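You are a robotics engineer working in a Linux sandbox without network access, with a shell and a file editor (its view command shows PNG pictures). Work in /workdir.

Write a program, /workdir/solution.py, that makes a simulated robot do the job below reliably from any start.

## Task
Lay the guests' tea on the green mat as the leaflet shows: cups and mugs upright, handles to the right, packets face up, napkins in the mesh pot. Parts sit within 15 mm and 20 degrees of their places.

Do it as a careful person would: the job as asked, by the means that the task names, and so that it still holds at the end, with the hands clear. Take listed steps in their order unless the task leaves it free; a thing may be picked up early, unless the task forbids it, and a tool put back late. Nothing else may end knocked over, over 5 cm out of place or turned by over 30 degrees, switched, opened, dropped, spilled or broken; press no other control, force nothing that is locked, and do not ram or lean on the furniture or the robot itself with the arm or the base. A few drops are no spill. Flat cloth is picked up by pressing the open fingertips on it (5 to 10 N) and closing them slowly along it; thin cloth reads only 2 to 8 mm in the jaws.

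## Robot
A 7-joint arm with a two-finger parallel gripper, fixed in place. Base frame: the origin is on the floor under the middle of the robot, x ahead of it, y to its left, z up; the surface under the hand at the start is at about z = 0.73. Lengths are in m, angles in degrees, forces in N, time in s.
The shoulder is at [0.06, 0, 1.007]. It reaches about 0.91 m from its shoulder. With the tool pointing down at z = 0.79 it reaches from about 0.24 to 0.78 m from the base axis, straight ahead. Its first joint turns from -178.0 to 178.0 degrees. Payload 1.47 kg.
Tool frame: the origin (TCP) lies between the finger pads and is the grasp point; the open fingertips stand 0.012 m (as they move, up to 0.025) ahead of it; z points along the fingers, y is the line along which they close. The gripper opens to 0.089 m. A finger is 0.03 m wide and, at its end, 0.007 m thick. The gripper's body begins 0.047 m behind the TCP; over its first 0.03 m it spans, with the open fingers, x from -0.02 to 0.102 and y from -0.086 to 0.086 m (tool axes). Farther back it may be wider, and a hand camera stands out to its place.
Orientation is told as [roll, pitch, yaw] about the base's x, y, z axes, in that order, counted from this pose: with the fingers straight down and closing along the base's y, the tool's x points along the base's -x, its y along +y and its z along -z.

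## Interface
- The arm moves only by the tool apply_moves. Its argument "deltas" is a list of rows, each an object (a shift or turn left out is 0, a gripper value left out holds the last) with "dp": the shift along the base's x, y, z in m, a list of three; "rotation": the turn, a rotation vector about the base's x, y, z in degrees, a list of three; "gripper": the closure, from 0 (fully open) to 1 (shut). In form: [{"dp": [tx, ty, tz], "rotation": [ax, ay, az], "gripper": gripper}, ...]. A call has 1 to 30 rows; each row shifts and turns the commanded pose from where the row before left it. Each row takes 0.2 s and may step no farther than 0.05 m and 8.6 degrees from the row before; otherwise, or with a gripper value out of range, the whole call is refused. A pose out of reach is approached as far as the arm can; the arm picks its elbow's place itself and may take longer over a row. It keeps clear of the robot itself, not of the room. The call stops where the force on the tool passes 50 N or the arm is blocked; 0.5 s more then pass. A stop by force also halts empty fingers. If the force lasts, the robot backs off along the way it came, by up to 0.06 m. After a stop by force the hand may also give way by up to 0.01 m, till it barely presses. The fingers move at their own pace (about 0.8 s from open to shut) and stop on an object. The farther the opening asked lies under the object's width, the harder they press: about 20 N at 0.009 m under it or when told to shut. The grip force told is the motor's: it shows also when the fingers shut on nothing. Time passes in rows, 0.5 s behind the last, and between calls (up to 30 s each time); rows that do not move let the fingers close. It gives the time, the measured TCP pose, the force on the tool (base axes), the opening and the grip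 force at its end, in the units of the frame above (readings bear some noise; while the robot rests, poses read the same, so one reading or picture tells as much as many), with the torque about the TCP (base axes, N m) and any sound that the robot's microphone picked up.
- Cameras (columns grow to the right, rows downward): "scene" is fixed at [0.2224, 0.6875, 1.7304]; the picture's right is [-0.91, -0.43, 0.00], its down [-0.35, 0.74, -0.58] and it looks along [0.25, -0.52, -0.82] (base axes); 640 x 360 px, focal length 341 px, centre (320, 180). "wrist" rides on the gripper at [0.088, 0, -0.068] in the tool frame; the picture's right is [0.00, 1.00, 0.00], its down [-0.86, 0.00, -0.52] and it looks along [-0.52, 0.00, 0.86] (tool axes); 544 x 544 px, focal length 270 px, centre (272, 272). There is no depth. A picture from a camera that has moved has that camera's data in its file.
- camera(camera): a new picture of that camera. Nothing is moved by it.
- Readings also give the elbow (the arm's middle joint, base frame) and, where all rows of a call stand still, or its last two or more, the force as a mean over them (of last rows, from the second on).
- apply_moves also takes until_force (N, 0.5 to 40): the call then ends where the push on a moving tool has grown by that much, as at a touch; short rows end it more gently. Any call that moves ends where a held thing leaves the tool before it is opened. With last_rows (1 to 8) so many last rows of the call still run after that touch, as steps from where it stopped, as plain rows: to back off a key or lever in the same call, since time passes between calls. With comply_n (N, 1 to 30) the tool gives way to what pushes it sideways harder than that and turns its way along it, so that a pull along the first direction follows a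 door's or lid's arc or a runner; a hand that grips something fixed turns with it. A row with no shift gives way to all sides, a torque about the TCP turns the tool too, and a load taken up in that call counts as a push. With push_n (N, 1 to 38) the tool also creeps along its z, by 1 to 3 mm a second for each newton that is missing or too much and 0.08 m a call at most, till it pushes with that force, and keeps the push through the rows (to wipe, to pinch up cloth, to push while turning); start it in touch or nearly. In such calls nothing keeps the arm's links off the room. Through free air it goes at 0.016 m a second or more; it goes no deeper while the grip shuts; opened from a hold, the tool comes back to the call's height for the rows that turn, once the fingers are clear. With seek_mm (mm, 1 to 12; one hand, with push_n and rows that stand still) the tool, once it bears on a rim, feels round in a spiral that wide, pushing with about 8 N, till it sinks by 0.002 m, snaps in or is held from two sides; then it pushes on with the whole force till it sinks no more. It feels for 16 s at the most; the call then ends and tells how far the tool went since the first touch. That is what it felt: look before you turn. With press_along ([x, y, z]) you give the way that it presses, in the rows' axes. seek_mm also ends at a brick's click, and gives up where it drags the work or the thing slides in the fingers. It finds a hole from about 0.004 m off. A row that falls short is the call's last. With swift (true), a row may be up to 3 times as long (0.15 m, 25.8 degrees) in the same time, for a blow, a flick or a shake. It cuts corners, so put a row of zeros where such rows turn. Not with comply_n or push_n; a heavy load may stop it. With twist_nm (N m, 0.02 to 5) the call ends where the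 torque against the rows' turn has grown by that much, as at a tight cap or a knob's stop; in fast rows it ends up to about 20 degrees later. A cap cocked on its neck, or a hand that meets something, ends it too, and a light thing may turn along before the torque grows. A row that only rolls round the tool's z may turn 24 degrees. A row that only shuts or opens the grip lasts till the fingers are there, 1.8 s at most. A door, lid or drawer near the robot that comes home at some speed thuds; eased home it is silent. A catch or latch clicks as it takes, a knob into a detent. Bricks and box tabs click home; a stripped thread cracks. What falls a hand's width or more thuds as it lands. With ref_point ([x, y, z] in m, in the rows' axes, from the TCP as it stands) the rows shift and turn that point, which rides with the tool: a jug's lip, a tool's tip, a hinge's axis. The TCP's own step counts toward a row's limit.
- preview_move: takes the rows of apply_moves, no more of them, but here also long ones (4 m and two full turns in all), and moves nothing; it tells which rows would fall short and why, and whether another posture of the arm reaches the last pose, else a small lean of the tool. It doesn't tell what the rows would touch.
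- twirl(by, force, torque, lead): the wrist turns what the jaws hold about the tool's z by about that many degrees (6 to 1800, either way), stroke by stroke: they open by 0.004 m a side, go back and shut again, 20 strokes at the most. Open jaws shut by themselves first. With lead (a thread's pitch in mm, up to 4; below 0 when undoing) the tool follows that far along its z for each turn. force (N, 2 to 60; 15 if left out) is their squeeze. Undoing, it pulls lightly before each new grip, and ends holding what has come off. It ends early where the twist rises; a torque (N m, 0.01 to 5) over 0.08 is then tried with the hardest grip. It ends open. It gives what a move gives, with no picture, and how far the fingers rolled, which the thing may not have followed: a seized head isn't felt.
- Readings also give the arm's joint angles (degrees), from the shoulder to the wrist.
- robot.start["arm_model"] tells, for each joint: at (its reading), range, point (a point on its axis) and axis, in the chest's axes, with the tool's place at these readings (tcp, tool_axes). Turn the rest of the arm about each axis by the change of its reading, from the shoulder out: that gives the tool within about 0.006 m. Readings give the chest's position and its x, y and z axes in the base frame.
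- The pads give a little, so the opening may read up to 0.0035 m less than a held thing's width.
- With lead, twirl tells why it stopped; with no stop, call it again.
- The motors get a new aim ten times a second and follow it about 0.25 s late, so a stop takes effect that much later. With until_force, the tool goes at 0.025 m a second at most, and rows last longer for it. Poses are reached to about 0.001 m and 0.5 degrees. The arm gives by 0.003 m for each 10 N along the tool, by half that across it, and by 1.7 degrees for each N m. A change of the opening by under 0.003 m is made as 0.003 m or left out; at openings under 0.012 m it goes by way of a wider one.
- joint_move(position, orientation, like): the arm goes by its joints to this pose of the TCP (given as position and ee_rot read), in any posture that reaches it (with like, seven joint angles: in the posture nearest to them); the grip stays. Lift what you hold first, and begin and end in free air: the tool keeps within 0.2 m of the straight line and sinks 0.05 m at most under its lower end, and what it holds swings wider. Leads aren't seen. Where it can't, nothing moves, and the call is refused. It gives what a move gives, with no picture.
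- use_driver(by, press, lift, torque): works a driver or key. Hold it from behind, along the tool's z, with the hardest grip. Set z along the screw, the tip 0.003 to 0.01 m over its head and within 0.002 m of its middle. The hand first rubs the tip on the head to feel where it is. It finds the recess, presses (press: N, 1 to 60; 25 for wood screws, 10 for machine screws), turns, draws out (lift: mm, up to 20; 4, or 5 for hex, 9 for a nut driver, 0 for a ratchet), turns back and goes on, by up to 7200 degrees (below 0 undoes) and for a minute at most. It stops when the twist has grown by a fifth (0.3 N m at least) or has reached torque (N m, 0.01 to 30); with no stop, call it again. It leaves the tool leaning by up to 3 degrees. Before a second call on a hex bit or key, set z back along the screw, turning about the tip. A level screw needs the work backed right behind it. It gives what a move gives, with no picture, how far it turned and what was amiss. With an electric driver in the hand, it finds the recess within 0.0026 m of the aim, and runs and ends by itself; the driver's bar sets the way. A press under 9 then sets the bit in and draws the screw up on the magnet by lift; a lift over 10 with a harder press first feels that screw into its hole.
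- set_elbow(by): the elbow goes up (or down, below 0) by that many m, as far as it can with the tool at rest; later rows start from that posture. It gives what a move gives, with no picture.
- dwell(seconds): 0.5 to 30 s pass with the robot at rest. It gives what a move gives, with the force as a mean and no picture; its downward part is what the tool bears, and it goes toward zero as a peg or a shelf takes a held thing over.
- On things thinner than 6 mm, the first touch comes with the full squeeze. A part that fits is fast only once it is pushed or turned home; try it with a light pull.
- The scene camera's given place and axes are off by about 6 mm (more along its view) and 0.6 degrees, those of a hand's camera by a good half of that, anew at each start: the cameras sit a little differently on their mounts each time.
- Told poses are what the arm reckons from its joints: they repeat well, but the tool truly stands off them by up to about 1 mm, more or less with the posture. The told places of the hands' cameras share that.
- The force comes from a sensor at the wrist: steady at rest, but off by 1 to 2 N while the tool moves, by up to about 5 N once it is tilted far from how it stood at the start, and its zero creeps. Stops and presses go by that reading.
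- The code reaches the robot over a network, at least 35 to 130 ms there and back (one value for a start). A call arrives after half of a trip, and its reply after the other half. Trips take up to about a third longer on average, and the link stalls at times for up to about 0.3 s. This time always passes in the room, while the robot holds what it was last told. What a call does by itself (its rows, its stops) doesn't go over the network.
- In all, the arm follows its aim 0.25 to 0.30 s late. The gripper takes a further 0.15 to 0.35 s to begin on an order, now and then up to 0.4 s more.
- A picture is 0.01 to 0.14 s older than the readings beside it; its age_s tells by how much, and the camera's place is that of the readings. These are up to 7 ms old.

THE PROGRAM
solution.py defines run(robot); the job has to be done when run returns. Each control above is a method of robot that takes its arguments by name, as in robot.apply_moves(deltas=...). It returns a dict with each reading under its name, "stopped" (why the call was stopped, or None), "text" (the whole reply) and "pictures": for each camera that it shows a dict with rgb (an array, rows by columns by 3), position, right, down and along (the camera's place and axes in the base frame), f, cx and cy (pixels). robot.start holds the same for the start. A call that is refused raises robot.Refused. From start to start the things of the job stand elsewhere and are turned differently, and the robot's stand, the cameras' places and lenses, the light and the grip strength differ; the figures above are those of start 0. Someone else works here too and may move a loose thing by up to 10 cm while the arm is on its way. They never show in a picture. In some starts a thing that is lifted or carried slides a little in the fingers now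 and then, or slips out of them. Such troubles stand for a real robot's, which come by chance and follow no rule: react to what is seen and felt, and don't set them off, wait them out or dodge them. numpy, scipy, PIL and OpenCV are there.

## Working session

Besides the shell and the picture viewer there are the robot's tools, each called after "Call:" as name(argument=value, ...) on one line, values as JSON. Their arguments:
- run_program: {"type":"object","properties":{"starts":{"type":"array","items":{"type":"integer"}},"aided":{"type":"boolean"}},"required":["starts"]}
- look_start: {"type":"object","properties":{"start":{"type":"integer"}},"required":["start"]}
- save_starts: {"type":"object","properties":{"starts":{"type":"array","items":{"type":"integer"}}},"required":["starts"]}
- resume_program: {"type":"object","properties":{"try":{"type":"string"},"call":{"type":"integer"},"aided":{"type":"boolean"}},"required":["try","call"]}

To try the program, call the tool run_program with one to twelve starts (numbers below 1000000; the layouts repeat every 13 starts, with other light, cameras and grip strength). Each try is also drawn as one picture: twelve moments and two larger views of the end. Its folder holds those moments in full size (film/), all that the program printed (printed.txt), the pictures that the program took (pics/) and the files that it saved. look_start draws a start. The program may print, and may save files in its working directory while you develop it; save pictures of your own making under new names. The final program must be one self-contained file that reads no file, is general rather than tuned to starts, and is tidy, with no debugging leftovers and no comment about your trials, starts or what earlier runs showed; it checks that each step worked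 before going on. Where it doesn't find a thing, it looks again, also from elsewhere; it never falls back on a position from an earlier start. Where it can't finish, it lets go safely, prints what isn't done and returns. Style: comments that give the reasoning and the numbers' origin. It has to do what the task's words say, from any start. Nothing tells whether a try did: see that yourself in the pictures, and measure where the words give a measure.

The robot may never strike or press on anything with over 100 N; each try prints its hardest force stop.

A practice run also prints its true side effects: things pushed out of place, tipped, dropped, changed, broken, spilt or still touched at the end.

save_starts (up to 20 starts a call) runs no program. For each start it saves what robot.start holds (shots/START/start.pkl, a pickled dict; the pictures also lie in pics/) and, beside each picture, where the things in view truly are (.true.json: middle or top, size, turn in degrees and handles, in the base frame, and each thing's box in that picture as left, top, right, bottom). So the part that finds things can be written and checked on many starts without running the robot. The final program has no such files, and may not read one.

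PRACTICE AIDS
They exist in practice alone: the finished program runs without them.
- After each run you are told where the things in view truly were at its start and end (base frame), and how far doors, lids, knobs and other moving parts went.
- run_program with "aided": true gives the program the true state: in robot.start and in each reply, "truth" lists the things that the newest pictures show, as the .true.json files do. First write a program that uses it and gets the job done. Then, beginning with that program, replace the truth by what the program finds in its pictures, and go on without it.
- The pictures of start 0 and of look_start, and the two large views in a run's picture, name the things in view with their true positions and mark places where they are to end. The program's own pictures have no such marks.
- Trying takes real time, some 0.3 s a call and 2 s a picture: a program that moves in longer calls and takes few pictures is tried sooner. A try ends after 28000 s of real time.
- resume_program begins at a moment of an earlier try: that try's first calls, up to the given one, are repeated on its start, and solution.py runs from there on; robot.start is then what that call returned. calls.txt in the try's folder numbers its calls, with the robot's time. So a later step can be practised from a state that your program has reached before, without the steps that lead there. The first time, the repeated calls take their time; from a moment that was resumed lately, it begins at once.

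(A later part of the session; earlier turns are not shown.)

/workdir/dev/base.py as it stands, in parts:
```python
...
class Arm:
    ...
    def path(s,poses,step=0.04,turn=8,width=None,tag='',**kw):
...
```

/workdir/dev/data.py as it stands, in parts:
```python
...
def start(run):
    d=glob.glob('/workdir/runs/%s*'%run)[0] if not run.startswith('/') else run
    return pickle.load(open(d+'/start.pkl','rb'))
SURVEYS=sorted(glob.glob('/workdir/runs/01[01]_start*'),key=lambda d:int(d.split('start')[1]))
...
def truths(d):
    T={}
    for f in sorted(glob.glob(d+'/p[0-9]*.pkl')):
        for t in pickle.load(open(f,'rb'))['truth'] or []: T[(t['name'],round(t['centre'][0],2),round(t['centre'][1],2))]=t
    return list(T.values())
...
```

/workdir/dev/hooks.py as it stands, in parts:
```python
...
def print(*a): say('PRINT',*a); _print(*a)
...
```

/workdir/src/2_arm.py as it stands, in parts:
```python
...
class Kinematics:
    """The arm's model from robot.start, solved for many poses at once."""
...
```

```bash
cd /workdir && cat src/5_things.py; cat dev/wrap.py dev/hooks.py dev/data.py dev/l.sh build.sh dev/show.py
```

```text
# ---------------------------------------------------------------------------- the things

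class Grips:
    """Ways to take a thing: (tool pose in its frame, cost).

    width is what the jaws read on it. They come in wider by play, and let go wider by slack.
    The hand comes from above, or along the fingers if slanted. With feel, the fingertips first
    touch the surface.
    """

    def __init__(self, options, width, play, slack=0.006, slanted=False, feel=False):
        self.hands, self.costs = (np.array(column) for column in zip(*options))
        self.width, self.opening, self.release = width, min(width + play, OPEN), width + slack
        self.slanted, self.feel = slanted, feel

    def backed(self, hands, distance):
        """The hand poses drawn back by a distance."""
        return hands @ shift(z=-distance) if self.slanted else shift(z=distance) @ hands

    def holds(self, width):
        return abs(width - self.width) < min(0.007, 0.65 * self.width)


class Shape:
    """A thing as it rests one way up, in a frame on the surface under its middle.

    It looks the same after a turn by period. Where it has to be tipped, tipping holds the
    grips for that, the quarter turn as a change of frame, and the shape that it then has.
    """

    def __init__(self, name, solids, round_marks, marks, grips, period=360):
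        self.name, self.solids, self.round_marks, self.marks = name, solids, round_marks, marks
        self.grips, self.period, self.tipping = grips, period, None
        self.balls = np.vstack([skin(solid) for solid in solids])
        self.height = self.balls[:, 2].max()


def skin(solid):
    """Balls of no size round a solid's foot, waist and top."""
    rim = circle(solid.half[0], 0, 14) if len(solid.half) == 2 else np.vstack(
        [rectangle(*solid.half[:2]), polygon(rectangle(*solid.half[:2]), 0.02)[0]])
    points = apply(solid.pose, np.vstack([rim + level * solid.half[-1] * Z for level in (-1, 0, 1)]))
    return np.column_stack([points, np.zeros(len(points))])


def block(half_x, half_y, height, x=0.0, z=0.0):
    return Solid(shift(x, 0, z + height / 2), half_x, half_y, height / 2)


def drum(radius, height):
    return Solid(shift(z=height / 2), radius, height / 2)


def spots(xs, ys, z):
    return np.array(list(itertools.product(xs, ys, [z])))


def fingertips_at(x, z, yaw, tilt, width):
    """The hand whose fingertips (30 mm wide) are over x, with their lower corner at z."""
    middle = x, 0, z + 0.015 * abs(np.sin(np.radians(tilt)))
    return hand_at(middle, yaw, tilt) @ shift(z=-finger_reach(width))


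def across(xs, tilts, z, width):
    """Grips across a long thing; those near its middle and upright are the safest."""
    return [(fingertips_at(x, z, yaw, tilt, width), abs(x) / 0.06 + abs(tilt) / 30)
            for x in xs for yaw in (0, 180) for tilt in tilts]


def packet(name, paper, picture):
    """118 x 58 x 22 mm, with x toward the top of its print, where a dark bowl is shown."""
    angles = np.linspace(np.pi / 2, 3 * np.pi / 2, 7)
    bowl = np.column_stack([0.0275 + 0.019 * np.cos(angles), 0.016 * np.sin(angles) - 0.0033, np.full(7, 0.02)])
    return Shape(name + " packet", [block(0.059, 0.029, 0.013), block(0.048, 0.021, 0.022)],
                 [patch(circle(0.017, 0.02, 12), paper)],
                 [patch(spots((0.015, 0.022), (-0.009, -0.003, 0.003), 0.02), picture),
                  edge(polygon(bowl, 0.006), -0.5 * LIGHT),
                  patch(spots((-0.052, -0.035, 0.0, 0.047, 0.054), (-0.02, -0.004, 0.012), 0.016), paper),
                  edge(polygon(rectangle(0.0585, 0.0285, 0.012), 0.012), 0.3 * LIGHT, 0.0025)],
                 Grips(across((0, -0.015, 0.015), (0, -15, 15, -30, 30), 0.003, 0.058), 0.0575, 0.011, 0.005))


def spoon():
    """108 mm long, with x toward the bowl; the handle is 6 to 9 mm wide."""
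    handle = spots(np.linspace(-0.05, 0.018, 9), (0,), 0.004)
    bowl = circle(1, 0, 12) * (0.0155, 0.0112, 0) + (0.039, 0, 0.005)
    ends = np.array([(-0.054, 0, 0.004), (0.0545, 0, 0.005)])
    middle = np.tile(0.004 * Z, (8, 1))
    grips = across((0.004, -0.008, -0.02, -0.032, -0.042), (0, -15, 15, -30, 30, -45, 45), 0.0, 0.008)
    return Shape("spoon", [block(0.039, 0.0045, 0.006, x=-0.015), block(0.016, 0.011, 0.007, x=0.039)],
                 [patch(middle[:1], BRASS), contrast([middle, circle(0.011, 0.004, 8)], 0.25 * YELLOW)],
                 [patch(handle, BRASS), patch(spots((0.032, 0.039, 0.046), (-0.006, 0, 0.006), 0.004), BRASS),
                  ridge((handle, np.tile(X, (9, 1))), 0.35 * YELLOW, 0.006),
                  edge(polygon(bowl, 0.006), 0.3 * YELLOW),
                  edge((ends, np.array([-Y, Y])), 0.25 * YELLOW, 0.003)],
                 Grips(grips, 0.0075, 0.014, 0.007, feel=True))


def saucer():
    """Too wide for the jaws, so it is pinched at its rim with the hand leaning 45 degrees outward."""
    pinches = [(turn(Z, yaw) @ hand_at((0.0455, 0, 0.0125), 90 * side, 0, 45 * side)
                @ shift(z=-finger_reach(0.005)), 0) for yaw in range(0, 360, 15) for side in (-1, 1)]
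    return Shape("saucer", [drum(0.053, 0.019)],
                 [patch(circle(0.041, 0.014, 12), WHITE), ridge(ring(0.049, 0.017), -0.12 * YELLOW, 0.004),
                  edge(ring(0.047, 0.016), 0.35 * LIGHT)], [],
                 Grips(pinches, 0.005, 0.011, 0.011, slanted=True), period=15)


def pot():
    """Black mesh with a silver rim, gripped just under that rim, where it is stiff."""
    grips = [(hand_at((0, 0, 0.073), yaw, tilt), abs(tilt) / 30)
             for yaw in range(0, 360, 20) for tilt in (0, -15, 15, 30)]
    return Shape("pot", [drum(0.036, 0.088)],
                 [patch(circle(0.0348, 0.087, 12), WHITE), ridge(ring(0.0348, 0.087), 0.5 * LIGHT, 0.004),
                  patch(np.vstack([circle(0.02, 0.04, 6), circle(0.02, 0.01, 6)]), BLACK)], [],
                 Grips(grips, 0.0705, 0.0185, 0.014), period=15)


def napkins():
    """A bundle of 116 x 52 x 18 mm with a 21 mm green band: standing, and lying along x."""
    standing = Shape("napkins", [block(0.009, 0.026, 0.116)], [patch(circle(0.004, 0.116, 4), WHITE)],
                     [patch(spots((-0.004, 0.004), (-0.02, -0.01, 0, 0.01, 0.02), 0.116), WHITE),
                      edge(polygon(rectangle(0.009, 0.026, 0.116), 0.008), 0.3 * LIGHT)],
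                     Grips(across((0,), (0, -20, 20), 0.092, 0.052), 0.051, 0.024), period=180)
    band = spots((-0.0103, 0.0103), np.linspace(-0.02, 0.02, 5), 0.018)
    lying = Shape("napkins", [block(0.058, 0.026, 0.018)],
                  [patch(circle(0.005, 0.018, 4), GREEN), patch(circle(0.022, 0.018, 12), WHITE)],
                  [edge((band, np.sign(band[:, :1]) * Y), -0.5 * LIGHT),
                   patch(spots((-0.05, -0.025, 0.025, 0.05), (-0.019, 0, 0.019), 0.018), WHITE),
                   edge(polygon(rectangle(0.058, 0.026, 0.018), 0.012), 0.4 * LIGHT)],
                  Grips(across((0, -0.02, 0.02), (0, -15, 15, -30, 30), 0.002, 0.052), 0.051, 0.02), period=180)
    # The hand leans over the end that comes up, so near it that the fingers stay above the pot's rim.
    leaning = [(fingertips_at(0.040, 0.0015, yaw, side * lean, 0.052), abs(lean - 45) / 30)
               for yaw, side in ((0, -1), (180, 1)) for lean in (25, 35, 45, 55)]
    lying.tipping = Grips(leaning, 0.051, 0.02, 0.008), shift(z=0.058) @ turn(Y, -90) @ shift(z=-0.009), standing
    return [standing, lying]


def vessel(name, height, foot, waist, handle):
    """A cup or mug: upright, lying, and upside down.

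    Its wall has a radius of 29 mm and a blue band; foot is its base's radius. waist is the depth
    under the rim at which it is gripped, and handle its centre line as (radius, depth).
    """
    radius, width = 0.029, 0.057
    handle = np.array([(out, 0, depth) for out, depth in handle])
    loop = Solid(shift(*(handle.min(axis=0) + handle.max(axis=0)) / 2), 0.013, 0.004, np.ptp(handle[:, 2]) / 2 + 0.004)
    solids = [drum(radius, height), loop]

    def handle_mark(points):
        return ridge((points + 0.002 * Z, np.tile(X, (len(points), 1))), 0.15 * LIGHT, 0.0065)

    def round_grip(z, yaw, tilt):
        # With the TCP 13 mm short of the middle, the rim and the handle clear the gripper's body.
        return hand_at((0, 0, z), yaw, tilt) @ shift(z=-0.013)

    def from_above(z):
        return Grips([(round_grip(z, yaw + off, tilt), abs(off) / 50 + abs(tilt) / 30)
                      for yaw in (0, 180) for off in (0, -20, 20, -40, 40) for tilt in (0, -15, 15)], width, 0.018, 0.009)

    def tipping(z):
        # From 30 degrees one way to 60 the other, neither the camera nor the wrist meets the table.
        return Grips([(round_grip(z, 0, -30), 0)], width, 0.018, 0.007)

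    half = len(handle) // 2
    base = [patch(circle(0.012, height, 6), WHITE), edge(ring(foot, height), 0.15 * LIGHT),
            even(circle(foot - 0.004, height, 16), circle(foot / 2 - 0.002, height, 16)),
            patch(circle(0.024, height - 0.012, 12), WHITE)]
    upturned = Shape(name, solids, base, [handle_mark(handle[half:])], from_above(waist))

    righted = shift(z=height) @ turn(X, 180)
    rim = [patch(circle(0.027, height, 12), WHITE), ridge(ring(0.027, height), 0.15 * LIGHT, 0.004),
           patch(circle(0.012, 0.01, 6), WHITE)]
    upright = Shape(name, [solid.moved(righted) for solid in solids], rim,
                    [handle_mark(apply(righted, handle[:half]))], from_above(height - waist))

    laid = shift(z=radius) @ turn(Y, -90) @ shift(z=-waist)
    arc = circle(1, 0, 24)
    lying = Shape(name, [solid.moved(laid) for solid in solids], [patch(circle(0.008, 0.055, 6), WHITE)],
                  [patch(apply(laid, radius * arc + 0.008 * Z), BAND_BLUE, arc @ laid[:3, :3].T)],
                  Grips([(round_grip(radius, yaw, 0), 0) for yaw in (0, 180)], width, 0.018))
    upturned.tipping = tipping(waist), laid, lying
    lying.tipping = tipping(radius), righted @ inverse(laid), upright
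    return [upright, upturned, lying]


# Each thing's shapes, the one that it is to end in first. Sizes are measured in close pictures.
PACKETS = {
    "orange": [packet("orange", ((-0.9, 0.13, 0.21), (0.2, 0.27, 0.40)), ((-1.8, -0.9, -0.16), (-0.7, -0.25, 0.05)))],
    "purple": [packet("purple", ((-0.8, -0.02, -0.16), (0.3, 0.08, -0.06)), ((-1.6, 0.1, -0.8), (-0.4, 0.45, -0.25)))],
    "blue": [packet("blue", ((-0.8, -0.22, -0.08), (0.2, -0.08, 0.01)), ((-1.9, -0.45, -0.55), (-0.8, -0.1, -0.2)))]}
SPOON, SAUCER, POT, NAPKINS = [spoon()], [saucer()], [pot()], napkins()
MUG = vessel("mug", 0.072, 0.0285, 0.036,
             [(0.034, 0.010), (0.040, 0.010), (0.046, 0.012), (0.052, 0.018), (0.054, 0.026),
              (0.052, 0.038), (0.047, 0.047), (0.041, 0.052), (0.035, 0.055)])
CUP = vessel("cup", 0.055, 0.018, 0.024,
             [(0.034, 0.008), (0.039, 0.008), (0.044, 0.010), (0.048, 0.014), (0.049, 0.019),
              (0.048, 0.026), (0.044, 0.032), (0.039, 0.036), (0.034, 0.039)])


def leaflet():
    """A board of 420 x 305 mm that leans back by 30 degrees, in a frame under its front edge."""
    board = shift(z=0.006) @ turn(Y, -60)
    front = apply(board, spots((0,), np.linspace(-0.2, 0.2, 21), 0))
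    sides = [(apply(board, spots(np.linspace(0.005, 0.1, 10), (0.21 * side,), 0)), np.tile(-side * X, (10, 1)))
             for side in (-1, 1)]
    solids = [Solid(board @ shift(0.15, 0, -0.003), 0.1525, 0.21, 0.004), block(0.0965, 0.21, 0.008, x=0.0965),
              Solid(shift(0.193) @ turn(Y, -99) @ shift(0.134), 0.134, 0.21, 0.004)]
    round_edge = circle(0.008, 0.006, 8)
    paper_on_wood = Mark([round_edge, round_edge * (-1, -1, 1)],
                         lambda colours: likeness(colours[:, 0], WHITE) * likeness(colours[:, 1], WOOD))
    return Shape("leaflet", solids, [paper_on_wood],
                 [edge((front, np.tile(-Y, (21, 1))), 0.4 * LIGHT, 0.003)]
                 + [edge(side, 0.25 * LIGHT, 0.003) for side in sides], None)


LEAFLET = leaflet()


class Part:
    """One thing of the job, with its place, and the part that it is to stand on or in."""

    def __init__(self, shapes, place, base=None):
        self.shapes, self.place, self.base = shapes, place, base
        self.name, self.shape, self.pose = shapes[0].name, None, None
        self.tried = []             # grips that failed, in its frame

    def solids(self):
        return [solid.moved(self.pose) for solid in self.shape.solids]

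    def target(self):
        """Its place; in a saucer or the pot that is the middle of these, 5 mm up."""
        if self.base is None:
            return self.place
        return shift(*(self.base.pose[:3, 3] + 0.005 * Z - self.place[:3, 3])) @ self.place

    def within(self, distance, angle):
        if self.shape is not self.shapes[0]:
            return False
        scale = 360 / self.shape.period
        turned = abs(wrap(scale * (bearing(self.pose[:, 0]) - bearing(self.place[:, 0])))) / scale
        return apart(self.pose, self.target()) < distance and turned < angle


# ======== dev wrapper
import pickle as _pk, time as _time, traceback as _tb
_L=open('log.txt','w')
def say(*a): _L.write(' '.join(map(str,a))+'\n'); _L.flush()
class Rec:
    def __init__(s,robot): s._r=robot; s.start=robot.start; s.Refused=robot.Refused; s.n=0; s.calls=0; s.last=robot.start; s.truth=robot.start.get('truth'); s.tag=''; s.cal=s.note=None; _pk.dump(robot.start,open('start.pkl','wb'))
    def __getattr__(s,name):
        def f(**kw):
            s.calls+=1
            r=getattr(s._r,name)(**kw)
            if r.get('truth'): s.truth=r['truth']
            if name=='camera':
                P=dict(r['pictures'][kw['camera']]); P['rgb']=cv2.imencode('.png',P['rgb'])[1]
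                _pk.dump(dict(P,reading={k:v for k,v in s.last.items() if k not in('pictures','text','truth')},truth=s.truth,call=s.calls,tag=s.tag,cal=s.cal,note=s.note),open('p%03d.pkl'%s.n,'wb')); say('  #%d pic %d %s'%(s.calls,s.n,s.tag)); s.n+=1
            elif 'position' in r:
                s.last=r; d=kw.get('deltas',[])
                say('  #%d %s n%d%s t%.0f p%s F%s w%.4f/%.0f q%s %s'%(s.calls,name[:5],len(d),' g' if d and 'gripper' in d[0] else ' u' if 'until_force' in kw else '',r['t'],r['position'],r['wrist_force'],r['grip_width'],r['grasp_force'],np.round(r['joint angles']).astype(int).tolist(),(r['stopped'] or '')[:110]),{k:v for k,v in r.items() if 'sound' in k or 'hear' in k} or '')
            return r
        return f
_print=print
def print(*a): say('PRINT',*a); _print(*a)
_NAMES={'mug':'banded mug','cup':'banded cup','saucer':'banded saucer','spoon':'brass spoon','pot':'small mesh pot','napkins':'napkin bundle'}
def _true(job,part,near=None):
    n=_NAMES.get(part.name,part.name.replace(' packet',' snack packet')); near=part.pose[:3,3] if near is None else near
    c=[t for t in job.robot.truth or [] if t['name']==n]
    return min(c,key=lambda t:norm(np.array(t['centre'])[:2]-near[:2])) if c else None
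def _cmp(job,part):
    t=_true(job,part)
    if t is None: return ''
    y=t['yaw']+(90 if 'packet' in part.name or 'napkin' in part.name else 0); c=np.array(t['centre'],float)
    if part.name in('cup','mug') and t['tilt']%180<20: c[:2]-=np.array([np.cos(np.radians(y)),np.sin(np.radians(y))])*(t['size'][0]-.058)/2
    k=360/part.shape.period
    return 'ERR %s dyaw %.0f tilt %s foot %.3f'%(np.round(1000*(part.pose[:2,3]-c[:2]),1),wrap(k*(bearing(part.pose[:,0])-y))/k if k<3 else 0,t['tilt'],t['foot_top_z'][0])
def _uv(job,p): q=inverse(job.room.mat)@p; return '(%.3f %.3f %.3f %.0f)'%(*q[:3,3],bearing(q[:,0]))
def _hook(cls,name,before=None,after=None):
    if not hasattr(cls,name): return
    f=getattr(cls,name)
    def g(s,*a,**k):
        if before: before(s,*a,**k)
        t=_time.process_time(); r=f(s,*a,**k); _T[name]=_T.get(name,0)+_time.process_time()-t
        if after: after(s,r,*a,**k)
        return r
    setattr(cls,name,g)
_T={}
def _tag(t): return lambda s,*a,**k:setattr(s.robot,'tag',t+(' '+a[0].name if a and isinstance(a[0],Part) else ''))
_hook(Job,'survey',_tag('survey'),lambda s,r:[say('FOUND',p.name,p.pose is not None and (_uv(s,p.pose),p.shapes.index(p.shape))) for p in s.room.parts]+[say('FIX',[_uv(s,f.pose) for f in s.room.fixtures[2:]])])
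_hook(Job,'look',_tag('look'),lambda s,r,p,*a,**k:say('LOOK',p.name,p.shapes.index(p.shape),_uv(s,p.pose),_cmp(s,p)))
_hook(Job,'finds',None,lambda s,r,p,*a,**k:s.robot.tag!='survey' and say('  finds',[(round(float(x[0]),2),p.shapes.index(x[1]),_uv(s,x[2])) for x in r][:4]))
_hook(Job,'fetch',lambda s,p,g,h:(_tag('fetch')(s,p),say('FETCH',p.name,np.round(h[:3,3],3),'yaw %.0f lean %.0f'%(yaw_of(h),np.degrees(np.arccos(-h[2,2]))))))
_hook(Job,'deliver',lambda s,t,*a,**k:say('DELIVER',_uv(s,t)))
for _n in('strain','route','views','transfer','free_spots'): _hook(Planner,_n)
_hook(Room,'note')
_touch=Job.touch
def _t(s,goal,force):
    if s.held and DEV_PICS: s.robot.tag='held '+s.held[0].name; s.robot.note=dict(hand=s.held[2],shape=s.held[0].shapes.index(s.held[0].shape)); s.picture()
    return _touch(s,goal,force)
Job.touch=_t
def _sz(s,p,g,h):
    if DEV_PICS: s.robot.tag='at '+p.name; s.robot.note=dict(hand=h,shape=p.shapes.index(p.shape)); s.picture()
_hook(Job,'seize',_sz)
_shoot=Job.picture
def _p(s): s.robot.cal=(s.room.mat if s.room else None,s.mounting,s.tint); return _shoot(s)
Job.picture=_p
DEV_PICS=True
_run=run
def run(robot):
    R=Rec(robot)
    try: _run(R)
    except Exception: say(_tb.format_exc()); _print(_tb.format_exc()[-600:])
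    say('CPU',{k:round(v,1) for k,v in _T.items()},round(_time.process_time()))
import sys,glob,pickle,numpy as np,cv2
sys.path.insert(0,'/workdir')
def load(run,i):
    d=glob.glob('/workdir/runs/%s*'%run)[0] if not run.startswith('/') else run
    P=pickle.load(open(d+'/p%03d.pkl'%i,'rb')); P['rgb']=cv2.imdecode(P['rgb'],1); return P
def start(run):
    d=glob.glob('/workdir/runs/%s*'%run)[0] if not run.startswith('/') else run
    return pickle.load(open(d+'/start.pkl','rb'))
SURVEYS=sorted(glob.glob('/workdir/runs/01[01]_start*'),key=lambda d:int(d.split('start')[1]))
def sheet(ims,cols,name='s'):
    h=max(i.shape[0] for i in ims); w=max(i.shape[1] for i in ims)
    ims=[np.pad(i if i.ndim==3 else np.dstack([i]*3),((0,h-i.shape[0]),(0,w-i.shape[1]),(0,0))) for i in ims]
    while len(ims)%cols: ims.append(np.zeros_like(ims[0]))
    cv2.imwrite('/workdir/view/%s.png'%name,np.vstack([np.hstack(ims[i:i+cols]) for i in range(0,len(ims),cols)])[:,:,::-1])
from core import *
def pose_of(r):
    p=shift(*r['position']); p[:3,:3]=Rotation.from_euler('xyz',r['ee_rot'],degrees=True).as_matrix(); return p@TOLD_ZERO
def shot(P,mounting=np.eye(4),tint=0.0): return Shot(P,pose_of(P['reading']),P['reading']['grip_width'],mounting,tint)
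def truths(d):
    T={}
    for f in sorted(glob.glob(d+'/p[0-9]*.pkl')):
        for t in pickle.load(open(f,'rb'))['truth'] or []: T[(t['name'],round(t['centre'][0],2),round(t['centre'][1],2))]=t
    return list(T.values())
def tint_of(S,mat):
    return np.nanmedian(np.concatenate([s.sample(grid(mat,.14,.19,.005)).reshape(-1,3) for s in S]),0)-MAT_COLOUR
def truth_pose(t):
    n=t['name']; y=t['yaw']; c=np.array(t['centre'],float); z=t['foot_top_z'][0]
    if 'packet' in n or 'napkin' in n or 'mat' in n or 'leaflet' in n: y+=90
    if n in('banded cup','banded mug'):
        c[:2]-=np.array([np.cos(np.radians(y)),np.sin(np.radians(y))])*(t['size'][0]-.058)/2
    return shift(c[0],c[1],z)@turn(Z,y)
def survey(d,idx=range(9)):
    mat,mount=pickle.load(open('/tmp/cal.pkl','rb'))[d]
    Ps=[load(d,i) for i in idx]; tint=tint_of([shot(load(d,i),mount) for i in range(4)],mat)
    return mat,[shot(P,mount,tint) for P in Ps]
def show(c,gain=1.0): return np.clip(np.exp(np.nan_to_num(c@np.linalg.inv(TO_COLOUR).T,nan=-9))*200*gain,0,255).astype(np.uint8)
#!/bin/bash
# l.sh [run-prefix] [pattern]: compact log
d=$(ls -d /workdir/runs/$1* | tail -1)
sed -E "s/np.float64//g; s/, /,/g" $d/log.txt | grep -E "${2:-.}" | cut -c1-${3:-190}
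#!/bin/bash
cd /workdir
cat src/[0-9]*.py > core.py
if [ "$1" = dev ]; then shift; cat core.py dev/wrap.py $(for f in "$@"; do echo dev/$f.py; done) > solution.py; else cp core.py solution.py; fi
python3 -m py_compile solution.py && wc -l solution.py
import sys,pickle,glob,numpy as np,cv2
# show.py rundir cols scale idx...   (idx may be run:idx)
d=sys.argv[1]; cols=int(sys.argv[2]); sc=float(sys.argv[3])
ims=[]
for i in sys.argv[4:] or range(len(glob.glob(d+'/p[0-9]*.pkl'))):
    dd=d
    if ':' in str(i): dd,i=i.split(':'); dd=glob.glob('/workdir/runs/%s*'%dd)[0]
    P=pickle.load(open(dd+'/p%03d.pkl'%int(i),'rb')); im=cv2.imdecode(P['rgb'],1)
    if im.shape[0]==544: im=im[:460][::-1,::-1]
    else: im=cv2.resize(im,(544,306)); im=np.vstack([im,np.zeros((154,544,3),np.uint8)])
    im=cv2.resize(np.ascontiguousarray(im),None,fx=sc,fy=sc,interpolation=cv2.INTER_AREA if sc<1 else cv2.INTER_CUBIC)
    im=np.clip(255*(im/255.)**0.8,0,255).astype(np.uint8)
    cv2.putText(im,'%s %s %s'%(dd.split('/')[-1][:3],i,P.get('tag','')),(4,14),0,0.45,(255,255,0),1); ims.append(im)
while len(ims)%cols: ims.append(np.zeros_like(ims[0]))
cv2.imwrite('/workdir/view/s.png',np.vstack([np.hstack(ims[i:i+cols]) for i in range(0,len(ims),cols)])[:,:,::-1])
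```

```bash
cd /workdir && wc -l runs/014_start16/log.txt && dev/l.sh 014 'FOUND|FIX|LOOK|FETCH|DELIVER|PRINT|CPU|Error' 150 | sed -n '1,400p' | awk 'NR<=15 || NR>=55' | head -130
```

```text
927 runs/014_start16/log.txt
FOUND orange packet ('(0.077 -0.352 -0.004 2)',0)
FOUND purple packet ('(0.054 -0.438 -0.004 5)',0)
FOUND blue packet ('(0.070 -0.274 -0.004 1)',0)
FOUND mug ('(0.021 0.330 -0.004 -179)',1)
FOUND mug ('(0.014 0.426 -0.004 -169)',1)
FOUND saucer ('(-0.083 -0.253 -0.004 -0)',0)
FOUND saucer ('(-0.115 -0.419 -0.004 -0)',0)
FOUND cup ('(-0.089 0.322 -0.004 -178)',1)
FOUND cup ('(-0.096 0.418 -0.004 -170)',1)
FOUND spoon ('(0.073 0.132 0.000 -126)',0)
FOUND spoon ('(0.240 0.359 -0.004 -115)',0)
FOUND pot ('(0.148 0.293 -0.004 -0)',0)
FOUND napkins ('(0.233 -0.323 -0.004 64)',1)
FIX ['(0.255 0.017 0.130 0)','(0.274 0.017 0.000 0)','(0.350 0.017 0.128 -180)','(0.533 -0.065 0.000 -7)']
LOOK spoon 0 (0.072 0.131 0.000 -126) ERR [-0.2 -0.7] dyaw 0 tilt 0 foot 0.734
DELIVER (-0.075 0.141 0.000 -15)
LOOK saucer 0 (-0.075 0.137 0.000 -0) ERR [-0. -0.] dyaw 0 tilt 0 foot 0.734
LOOK saucer 0 (-0.115 -0.418 -0.004 -0) ERR [-0.7 -0.5] dyaw 0 tilt 0 foot 0.730
FETCH saucer [0.054 0.031 0.03 ] yaw -60 lean 45
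DELIVER (-0.075 -0.105 0.000 45)
LOOK saucer 0 (-0.076 -0.098 0.000 -0) ERR [ 0.  -0.3] dyaw 0 tilt 0 foot 0.734
LOOK cup 1 (-0.087 0.324 -0.004 -179) ERR [ 1.4 -0.1] dyaw -1 tilt 180 foot 0.734
FETCH cup [0.006 0.    0.035] yaw -0 lean 30
DELIVER (0.004 -0.305 0.025 -30)
PRINT cup: there is no free way; looking again
DELIVER (-0.087 0.324 -0.004 -179)
LOOK cup 1 (-0.087 0.324 -0.004 -177) ERR [ 0.4 -0.6] dyaw 1 tilt 180 foot 0.734
FETCH cup [0.006 0.    0.035] yaw -0 lean 30
DELIVER (0.004 -0.305 0.025 -30)
PRINT cup: there is no free way; looking again
DELIVER (-0.087 0.324 -0.004 -177)
LOOK cup 1 (-0.087 0.323 -0.004 -177) ERR [ 0.4 -0.6] dyaw 1 tilt 180 foot 0.734
FETCH cup [0.006 0.    0.035] yaw -0 lean 30
DELIVER (0.004 -0.305 0.025 -30)
PRINT cup: there is no free way; looking again
DELIVER (-0.087 0.323 -0.004 -177)
LOOK cup 1 (-0.087 0.323 -0.004 -178) ERR [ 1.2 -0.4] dyaw -0 tilt 180 foot 0.734
FETCH cup [0.006 0.    0.035] yaw -0 lean 30
PRINT cup: it is no longer where it was; looking again
LOOK cup 1 (-0.017 0.361 -0.004 175) ERR [ 1.7 -0.4] dyaw 2 tilt 180 foot 0.734
FETCH cup [0.006 0.    0.035] yaw -0 lean 30
DELIVER (0.004 -0.305 0.025 -30)
PRINT cup: there is no free way; looking again
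DELIVER (-0.017 0.361 -0.004 175)
LOOK cup 1 (-0.017 0.361 -0.004 176) ERR [ 2.  -0.2] dyaw 3 tilt 180 foot 0.734
FETCH cup [0.006 0.    0.035] yaw -0 lean 30
PRINT cup: it is no longer where it was; looking again
LOOK cup 1 (-0.017 0.361 -0.004 175) ERR [ 2.3 -0. ] dyaw 2 tilt 180 foot 0.734
FETCH cup [0.006 0.    0.035] yaw -0 lean 30
DELIVER (0.004 -0.305 0.025 -30)
PRINT cup: there is no free way; looking again
DELIVER (-0.017 0.361 -0.004 175)
LOOK cup 1 (-0.017 0.361 -0.004 174) ERR [ 1.3 -0. ] dyaw 1 tilt 180 foot 0.734
FETCH cup [0.006 0.    0.035] yaw -0 lean 30
DELIVER (0.004 -0.305 0.025 -30)
PRINT cup: there is no free way; looking again
DELIVER (-0.017 0.361 -0.004 174)
LOOK cup 1 (-0.016 0.361 -0.004 174) ERR [ 2.8 -0.1] dyaw 1 tilt 180 foot 0.734
FETCH cup [0.006 0.    0.035] yaw -0 lean 30
DELIVER (0.004 -0.305 0.025 -30)
PRINT cup: there is no free way; looking again
DELIVER (-0.016 0.361 -0.004 174)
LOOK cup 1 (-0.016 0.362 -0.004 173) ERR [1.6 0.5] dyaw 1 tilt 180 foot 0.734
FETCH cup [0.006 0.    0.035] yaw -0 lean 30
PRINT cup: it is no longer where it was; looking again
LOOK cup 1 (-0.094 0.417 -0.004 -169) ERR [ 1.1 -0.9] dyaw 1 tilt 180 foot 0.734
FETCH cup [0.006 0.    0.035] yaw -0 lean 30
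DELIVER (0.004 -0.305 0.025 -30)
PRINT cup: there is no free way; looking again
DELIVER (-0.094 0.417 -0.004 -169)
LOOK cup 1 (-0.093 0.417 -0.004 -169) ERR [ 1.  -0.4] dyaw -0 tilt 180 foot 0.734
FETCH cup [0.006 0.    0.035] yaw -0 lean 30
DELIVER (0.004 -0.305 0.025 -30)
PRINT cup: there is no free way; looking again
DELIVER (-0.093 0.417 -0.004 -169)
LOOK cup 1 (-0.093 0.415 -0.004 -171) ERR [ 1.1 -0.5] dyaw -1 tilt 180 foot 0.734
FETCH cup [0.006 0.    0.035] yaw -0 lean 30
DELIVER (0.004 -0.305 0.025 -30)
PRINT cup: there is no free way; looking again
DELIVER (-0.093 0.415 -0.004 -171)
LOOK cup 1 (-0.091 0.414 -0.004 -172) ERR [1.4 0. ] dyaw -0 tilt 180 foot 0.734
FETCH cup [0.006 0.    0.035] yaw -0 lean 30
DELIVER (0.004 -0.305 0.025 -30)
PRINT cup: there is no free way; looking again
DELIVER (-0.091 0.414 -0.004 -172)
LOOK cup 1 (-0.092 0.413 -0.004 -171) ERR [ 1.2 -0.3] dyaw 0 tilt 180 foot 0.734
FETCH cup [0.006 0.    0.035] yaw -0 lean 30
DELIVER (0.004 -0.305 0.025 -30)
PRINT cup: there is no free way; looking again
DELIVER (-0.092 0.413 -0.004 -171)
LOOK cup 1 (-0.091 0.412 -0.004 -172) ERR [ 1.5 -0.5] dyaw -1 tilt 180 foot 0.734
FETCH cup [0.006 0.    0.035] yaw -0 lean 30
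DELIVER (0.004 -0.305 0.025 -30)
PRINT cup: there is no free way; looking again
DELIVER (-0.091 0.412 -0.004 -172)
LOOK cup 1 (-0.092 0.411 -0.004 -172) ERR [1.3 0.2] dyaw 0 tilt 180 foot 0.734
FETCH cup [0.006 0.    0.035] yaw -0 lean 30
DELIVER (0.004 -0.305 0.025 -30)
PRINT cup: there is no free way; looking again
DELIVER (-0.092 0.411 -0.004 -172)
LOOK cup 1 (-0.091 0.410 -0.004 -171) ERR [ 0.9 -0.2] dyaw 0 tilt 180 foot 0.734
FETCH cup [0.006 0.    0.035] yaw -0 lean 30
DELIVER (0.004 -0.305 0.025 -30)
PRINT cup: there is no free way; looking again
DELIVER (-0.091 0.410 -0.004 -171)
LOOK cup 1 (-0.090 0.410 -0.004 -170) ERR [ 1.4 -0.4] dyaw 2 tilt 180 foot 0.734
FETCH cup [0.    0.    0.037] yaw -20 lean 0
DELIVER (-0.017 -0.293 -0.004 -30)
LOOK cup 1 (-0.014 -0.292 -0.004 -32) ERR [ 0.6 -0.4] dyaw -0 tilt 180 foot 0.730
FETCH cup [0.006 0.    0.035] yaw -0 lean 30
DELIVER (0.004 -0.305 0.025 -30)
DELIVER (0.008 -0.308 0.027 -147)
LOOK spoon 0 (0.152 0.547 -0.004 -135) ERR [-1.  -0.8] dyaw 0 tilt 0 foot 0.730
FETCH spoon [ 0.01  -0.     0.028] yaw 180 lean 15
PRINT spoon: there is no free way; looking again
PRINT spoon: no view of it can be reached; looking again
PRINT spoon: no view of it can be reached; looking again
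PRINT spoon: no view of it can be reached; looking again
PRINT spoon: no view of it can be reached; looking again
PRINT spoon: no view of it can be reached; looking again
PRINT spoon: no view of it can be reached; looking again
PRINT spoon: no view of it can be reached; looking again
PRINT spoon: no view of it can be reached; looking again
PRINT spoon: no view of it can be reached; looking again
PRINT spoon: no view of it can be reached; looking again
PRINT spoon: no view of it can be reached; looking again
PRINT spoon: no view of it can be reached; looking again
PRINT spoon: no view of it can be reached; looking again
PRINT spoon: no view of it can be reached; looking again
PRINT spoon: no view of it can be reached; looking again
```

```bash
cd /workdir && ls runs/014_start16 | head -20; ls runs/014_start16/film; ls runs
```

```text
calls.txt
film
film.png
log.txt
p000.pkl
p001.pkl
p002.pkl
p003.pkl
p004.pkl
p005.pkl
p006.pkl
p007.pkl
p008.pkl
p009.pkl
p010.pkl
p011.pkl
p012.pkl
p013.pkl
p014.pkl
p015.pkl
00_0s.png
01_40s.png
02_95s.png
03_138s.png
04_196s.png
05_277s.png
06_427s.png
07_597s.png
08_775s.png
09_913s.png
10_1069s.png
11_1225s.png
002_start1
003_start1
004_start1
005_start1
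006_start1
007_start1
008_start3
010_start19
011_start13
011_start14
011_start15
011_start16
011_start17
011_start18
011_start20
011_start21
011_start22
011_start23
011_start24
011_start25
012_start16
013_start16
014_start16
```

```bash
cd /workdir && dev/l.sh 014 . 170 | grep -n "" | sed -n '820,880p'
```

```text
820:  #633 apply n19 t1110 p[0.3579,0.1897,0.8372] F[-0.4,0.3,-1.2] w0.0557/28 q[20,-10,13,151,4,38,-77]  
821:  #634 apply n19 t1115 p[0.3888,-0.088,0.8374] F[-0.6,0.0,-0.6] w0.0557/27 q[-12,-12,-3,154,-1,38,-33]  
822:  #635 apply n19 t1119 p[0.4123,-0.3065,0.7815] F[-0.3,0.0,-0.4] w0.0557/27 q[-26,18,-14,129,8,33,3]  
823:  #636 pic 139 held cup
824:  #637 apply n14 u t1122 p[0.4122,-0.3066,0.764] F[-0.6,0.1,0.4] w0.0557/28 q[-27,20,-14,129,9,31,2] stopped in row 12: the force on the tool changed by as much as was as
825:  #638 apply n1 g t1123 p[0.4122,-0.3066,0.764] F[-0.3,-0.1,0.3] w0.0659/0 q[-27,20,-14,129,9,31,2]  
826:  #639 apply n5 t1125 p[0.4119,-0.3066,0.824] F[-0.3,0.4,-0.2] w0.0659/0 q[-25,12,-16,128,5,40,5]  
827:  #640 set_e n0 t1126 p[0.412,-0.3067,0.8237] F[-0.1,0.1,-0.1] w0.0659/0 q[-25,12,-16,128,5,40,5]  
828:  #641 apply n1 g t1127 p[0.4119,-0.3067,0.8237] F[-0.2,0.1,0.0] w0.0890/0 q[-25,12,-16,128,5,40,5]  
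829:  #642 apply n10 t1130 p[0.3677,-0.2584,0.918] F[-0.2,-0.2,0.1] w0.0890/0 q[-26,-20,-13,150,-13,34,20]  
830:  #643 pic 140 look cup
831:  finds [(0.97,1,'(-0.014 -0.292 -0.004 -32)'),(0.74,1,'(-0.068 -0.102 0.000 89)'),(0.73,1,'(0.060 -0.183 0.000 85)')]
832:LOOK cup 1 (-0.014 -0.292 -0.004 -32) ERR [ 0.6 -0.4] dyaw -0 tilt 180 foot 0.730
833:FETCH cup [0.006 0.    0.035] yaw -0 lean 30
834:  #644 apply n13 t1134 p[0.4193,-0.3106,0.8446] F[-0.9,-0.5,0.1] w0.0890/0 q[-26,35,-17,90,4,86,-11]  
835:  #645 set_e n0 t1134 p[0.4191,-0.3108,0.8449] F[-0.6,-0.7,0.2] w0.0890/0 q[-26,34,-17,90,4,86,-11]  
836:  #646 pic 141 fetch cup
837:  #647 apply n1 g t1136 p[0.4191,-0.3108,0.8449] F[-0.6,-0.6,0.3] w0.0749/0 q[-26,34,-17,90,4,86,-11]  
838:  #648 apply n5 u t1139 p[0.4188,-0.3112,0.7778] F[-0.5,-0.7,0.5] w0.0749/0 q[-27,40,-16,92,6,78,-12]  
839:  #649 apply n7 u t1141 p[0.4186,-0.3111,0.7658] F[-0.7,-0.6,0.4] w0.0749/0 q[-27,42,-15,93,6,77,-12]  
840:  #650 pic 142 at cup
841:  #651 apply n1 g t1142 p[0.4186,-0.3111,0.7659] F[-0.4,-0.8,0.5] w0.0563/28 q[-27,42,-15,93,6,77,-12]  
842:DELIVER (0.004 -0.305 0.025 -30)
843:  #652 apply n11 t1145 p[0.4093,-0.3074,0.8015] F[-0.1,-0.1,-0.8] w0.0563/28 q[-28,10,-12,142,18,14,-26]  
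844:  #653 apply n10 t1148 p[0.401,-0.3034,0.7802] F[0.5,-0.8,-0.6] w0.0563/28 q[-45,14,-2,151,158,46,-173]  
845:  #654 pic 143 held cup
846:  #655 apply n14 u t1151 p[0.4013,-0.3037,0.766] F[-0.2,-0.9,0.2] w0.0563/28 q[-45,17,-2,151,159,48,-174] stopped in row 10: the force on the tool changed by as much as w
847:  #656 apply n1 g t1152 p[0.4013,-0.3036,0.7659] F[0.2,-0.8,-0.2] w0.0637/0 q[-45,17,-2,151,159,48,-174]  
848:  #657 apply n16 t1157 p[0.4152,-0.3113,0.7708] F[-0.5,-0.7,0.2] w0.0637/0 q[-7,48,-41,94,22,80,-26]  
849:  #658 set_e n0 t1158 p[0.4161,-0.3111,0.7716] F[-0.4,-0.8,0.3] w0.0637/0 q[-29,40,-12,94,2,76,-12]  
850:  #659 pic 144 at cup
851:  #660 apply n1 g t1160 p[0.4161,-0.3111,0.7706] F[-0.3,0.0,0.3] w0.0547/28 q[-29,40,-12,94,3,76,-12]  
852:DELIVER (0.008 -0.308 0.027 -147)
853:  #661 apply n19 t1165 p[0.399,-0.3018,0.7823] F[0.0,-1.3,-0.8] w0.0547/28 q[-115,74,60,158,0,-64,-74]  
854:  #662 set_e n0 t1166 p[0.3997,-0.3027,0.7825] F[0.2,-1.2,-0.9] w0.0547/28 q[-67,43,13,156,-19,-72,-16]  
855:  #663 pic 145 held cup
856:  #664 apply n14 u t1169 p[0.3999,-0.3011,0.7667] F[-0.2,-0.8,0.3] w0.0550/28 q[-66,46,13,154,-19,-74,-18] stopped in row 10: the force on the tool changed by as much as 
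857:  #665 apply n1 g t1170 p[0.3999,-0.3011,0.7667] F[0.2,-0.8,0.0] w0.0643/0 q[-66,46,13,154,-19,-74,-18]  
858:  #666 apply n4 t1172 p[0.3998,-0.301,0.8268] F[0.1,-0.8,0.0] w0.0643/0 q[-68,30,14,160,-20,-66,-12]  
859:  #667 apply n1 g t1173 p[0.3993,-0.3017,0.8267] F[0.2,-1.3,-0.2] w0.0890/0 q[-68,30,14,160,-20,-66,-12]  
860:  #668 apply n18 t1178 p[0.4781,-0.1757,0.9466] F[0.2,-0.4,0.0] w0.0890/0 q[-64,-17,38,165,-15,-26,21]  
861:  #669 set_e n0 t1179 p[0.4779,-0.176,0.9464] F[0.3,-0.6,-0.2] w0.0890/0 q[-64,-17,37,165,-15,-26,21]  
862:  #670 apply n18 t1183 p[0.5786,0.0813,0.9463] F[0.3,0.0,-0.2] w0.0890/0 q[-70,-24,82,140,-1,11,39]  
863:  #671 set_e n0 t1184 p[0.5785,0.0817,0.9466] F[0.2,-0.1,-0.1] w0.0890/0 q[-64,-14,74,138,-33,14,64]  
864:  #672 apply n17 t1188 p[0.5695,0.339,0.9465] F[0.3,0.0,0.1] w0.0890/0 q[-96,-26,129,104,0,42,54]  
865:  #673 set_e n0 t1189 p[0.5691,0.3393,0.9465] F[0.1,0.2,-0.1] w0.0890/0 q[-104,-23,138,104,-8,42,59]  
866:  #674 apply n17 t1193 p[0.5118,0.5428,0.8933] F[-0.1,0.5,0.3] w0.0890/0 q[-108,-51,150,63,10,63,59]  
867:  #675 set_e n0 t1194 p[0.5116,0.543,0.8937] F[0.1,0.2,0.1] w0.0890/0 q[-113,-49,158,63,3,63,62]  
868:  #676 pic 146 look spoon
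869:  finds [(0.93,0,'(0.152 0.547 -0.004 -135)')]
870:LOOK spoon 0 (0.152 0.547 -0.004 -135) ERR [-1.  -0.8] dyaw 0 tilt 0 foot 0.730
871:FETCH spoon [ 0.01  -0.     0.028] yaw 180 lean 15
872:PRINT spoon: there is no free way; looking again
873:PRINT spoon: no view of it can be reached; looking again
874:PRINT spoon: no view of it can be reached; looking again
875:PRINT spoon: no view of it can be reached; looking again
876:PRINT spoon: no view of it can be reached; looking again
877:PRINT spoon: no view of it can be reached; looking again
878:PRINT spoon: no view of it can be reached; looking again
879:PRINT spoon: no view of it can be reached; looking again
880:PRINT spoon: no view of it can be reached; looking again
```

View /workdir/runs/014_start16/film.png

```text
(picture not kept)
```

```bash
cd /workdir && cat dev/t1.py; ls -la /tmp/cal.pkl; python3 - <<'E'
import sys; sys.path.insert(0,'dev')
from data import *
s=start('014'); m=s['arm_model']
print(m['range']); K=Kinematics(s); print(np.round(K.points,3)); print(K.shoulder)
for d in SURVEYS:
    T=truths(d); mat=[t for t in T if 'mat' in t['name']][0]
    print(d.split('/')[-1], mat['centre'], mat['yaw']+90, start(d)['chest position'], start(d)['position'])
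E
dev/l.sh 014 'joint|CPU' 300; tail -3 runs/014_start16/calls.txt | cut -c1-200
```

```text
import sys,time,warnings; sys.path.insert(0,'/workdir/dev'); warnings.simplefilter('ignore')
from data import *
SH={'orange snack packet':PACKETS['orange'][0],'blue snack packet':PACKETS['blue'][0],'purple snack packet':PACKETS['purple'][0],'brass spoon':SPOON[0],'napkin bundle':NAPKINS[1],'banded saucer':SAUCER[0],'small mesh pot':POT[0],'banded mug':MUG[1],'banded cup':CUP[1]}
if sys.argv[1:]: SH={k:v for k,v in SH.items() if any(a in k for a in sys.argv[1:])}
R={k:([],[],[]) for k in SH}
for d in SURVEYS:
    mat,S=survey(d,[0,4,5,6,7,8]); T=truths(d)
    pts=grid(mat@shift(.13,.08,-.002),.33,.68,.003).reshape(-1,3)
    for k,sh in SH.items():
        t0=time.time(); F=[]
        for i,s in enumerate(S):
            v=s.pose[:3,3]-pts; ok=(v[:,2]/norm(v)>.72)
            F+=[(sc,p,i) for sc,p in search(sh,[s],pts[ok]+(0,0,.002 if 'cup' in k or 'mug' in k else -.001))]
        F.sort(key=lambda f:-f[0]); R[k][2].append(time.time()-t0)
        tp=[truth_pose(t) for t in T if t['name']==k]
        for p in tp:
            m=[f for f in F if apart(f[1],p)<.012]
            if not m: print(d[-2:],k,'MISSED',p[:3,3]); continue
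            e=(inverse(p)@m[0][1]); ang=bearing(e[:,0]) if sh.marks else 0
            if 'napkin' in k: ang=wrap(2*ang)/2
            R[k][0].append((m[0][0],e[0,3]*1000,e[1,3]*1000,ang,int(d[-2:])))
        m=[f for f in F if all(apart(f[1],p)>.03 for p in tp)]
        if m: R[k][1].append((round(m[0][0],2),d[-2:],m[0][2],np.round(apply(inverse(mat),m[0][1][None,:3,3])[0,:2],2).tolist()))
np.set_printoptions(precision=2,suppress=True,linewidth=200)
for k,(a,b,t) in R.items():
    a=np.array(a); print(k,'score',np.sort(a[:,0])[[0,1,len(a)//2]],'mean',a[:,1:4].mean(0),'max',abs(a[:,1:4]).max(0),'t %.1f'%np.mean(t),'\n    false',[(float(x[0]),*x[1:]) for x in sorted(b)[::-1][:3]])
-rw-r--r-- 1 agent agent 4672 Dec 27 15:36 /tmp/cal.pkl
[[-175.0, 175.0], [-116.0, 118.0], [-175.0, 175.0], [-3.0, 181.0], [-175.0, 175.0], [-95.0, 178.0], [-175.0, 175.0]]
[[ 0.06   0.     1.007]
 [ 0.06   0.     1.007]
 [ 0.079 -0.113  1.277]
 [ 0.122 -0.084  1.286]
 [ 0.403  0.126  1.293]
 [ 0.403  0.126  1.293]
 [ 0.46   0.176  1.196]]
[6.000e-02 7.600e-05 1.007e+00]
011_start13 [0.477, 0.085, 0.732] 0.0 [-0.0001, 0.0, 1.007] [0.382, 0.1389, 1.0716]
011_start14 [0.427, 0.035, 0.732] 0.0 [0.0001, -0.0001, 1.0071] [0.4584, -0.1636, 0.9956]
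011_start15 [0.427, 0.085, 0.732] 0.0 [-0.0, -0.0001, 1.007] [0.4474, -0.1188, 1.0309]
011_start16 [0.427, -0.015, 0.732] 0.0 [0.0, 0.0001, 1.007] [0.4606, 0.176, 1.0465]
011_start17 [0.427, 0.135, 0.732] 0.0 [0.0, 0.0001, 1.0069] [0.4577, -0.0702, 1.0638]
011_start18 [0.427, 0.035, 0.732] 0.0 [0.0001, -0.0, 1.0069] [0.4073, 0.2384, 1.0609]
010_start19 [0.527, 0.085, 0.732] 0.0 [-0.0, -0.0002, 1.0069] [0.2633, 0.2994, 0.9672]
011_start20 [0.427, 0.035, 0.732] 0.0 [-0.0002, 0.0001, 1.007] [0.4433, 0.1789, 0.9878]
011_start21 [0.477, 0.085, 0.732] 0.0 [-0.0, -0.0, 1.007] [0.5173, 0.0247, 0.9824]
011_start22 [0.348, 0.327, 0.732] 45.0 [-0.0001, -0.0, 1.0069] [0.2383, 0.4567, 0.9895]
011_start23 [0.427, 0.035, 0.732] 0.0 [-0.0, -0.0002, 1.007] [0.3918, 0.2141, 1.071]
011_start24 [0.427, -0.065, 0.732] 0.0 [-0.0002, 0.0001, 1.0069] [0.3729, 0.1679, 1.0548]
011_start25 [0.427, -0.015, 0.732] 0.0 [0.0, 0.0001, 1.007] [0.4418, 0.0693, 1.068]
  #3 joint n0 t7 p[0.3543,-0.0155,1.0446] F[0.4,0.3,-0.2] w0.0890/0 q[-3,-51,0,149,1,66,-4]  
CPU {'strain': 7.9,'route': 201.2,'note': 5.2,'finds': 22.2,'survey': 21.3,'views': 6.2,'look': 19.8,'free_spots': 0.7,'transfer': 1.9,'seize': 0.0,'fetch': 2.8,'deliver': 3.4} 251
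675 1194.2 s set_elbow
676 1194.3 s camera
677 1225.1 s apply_moves
```

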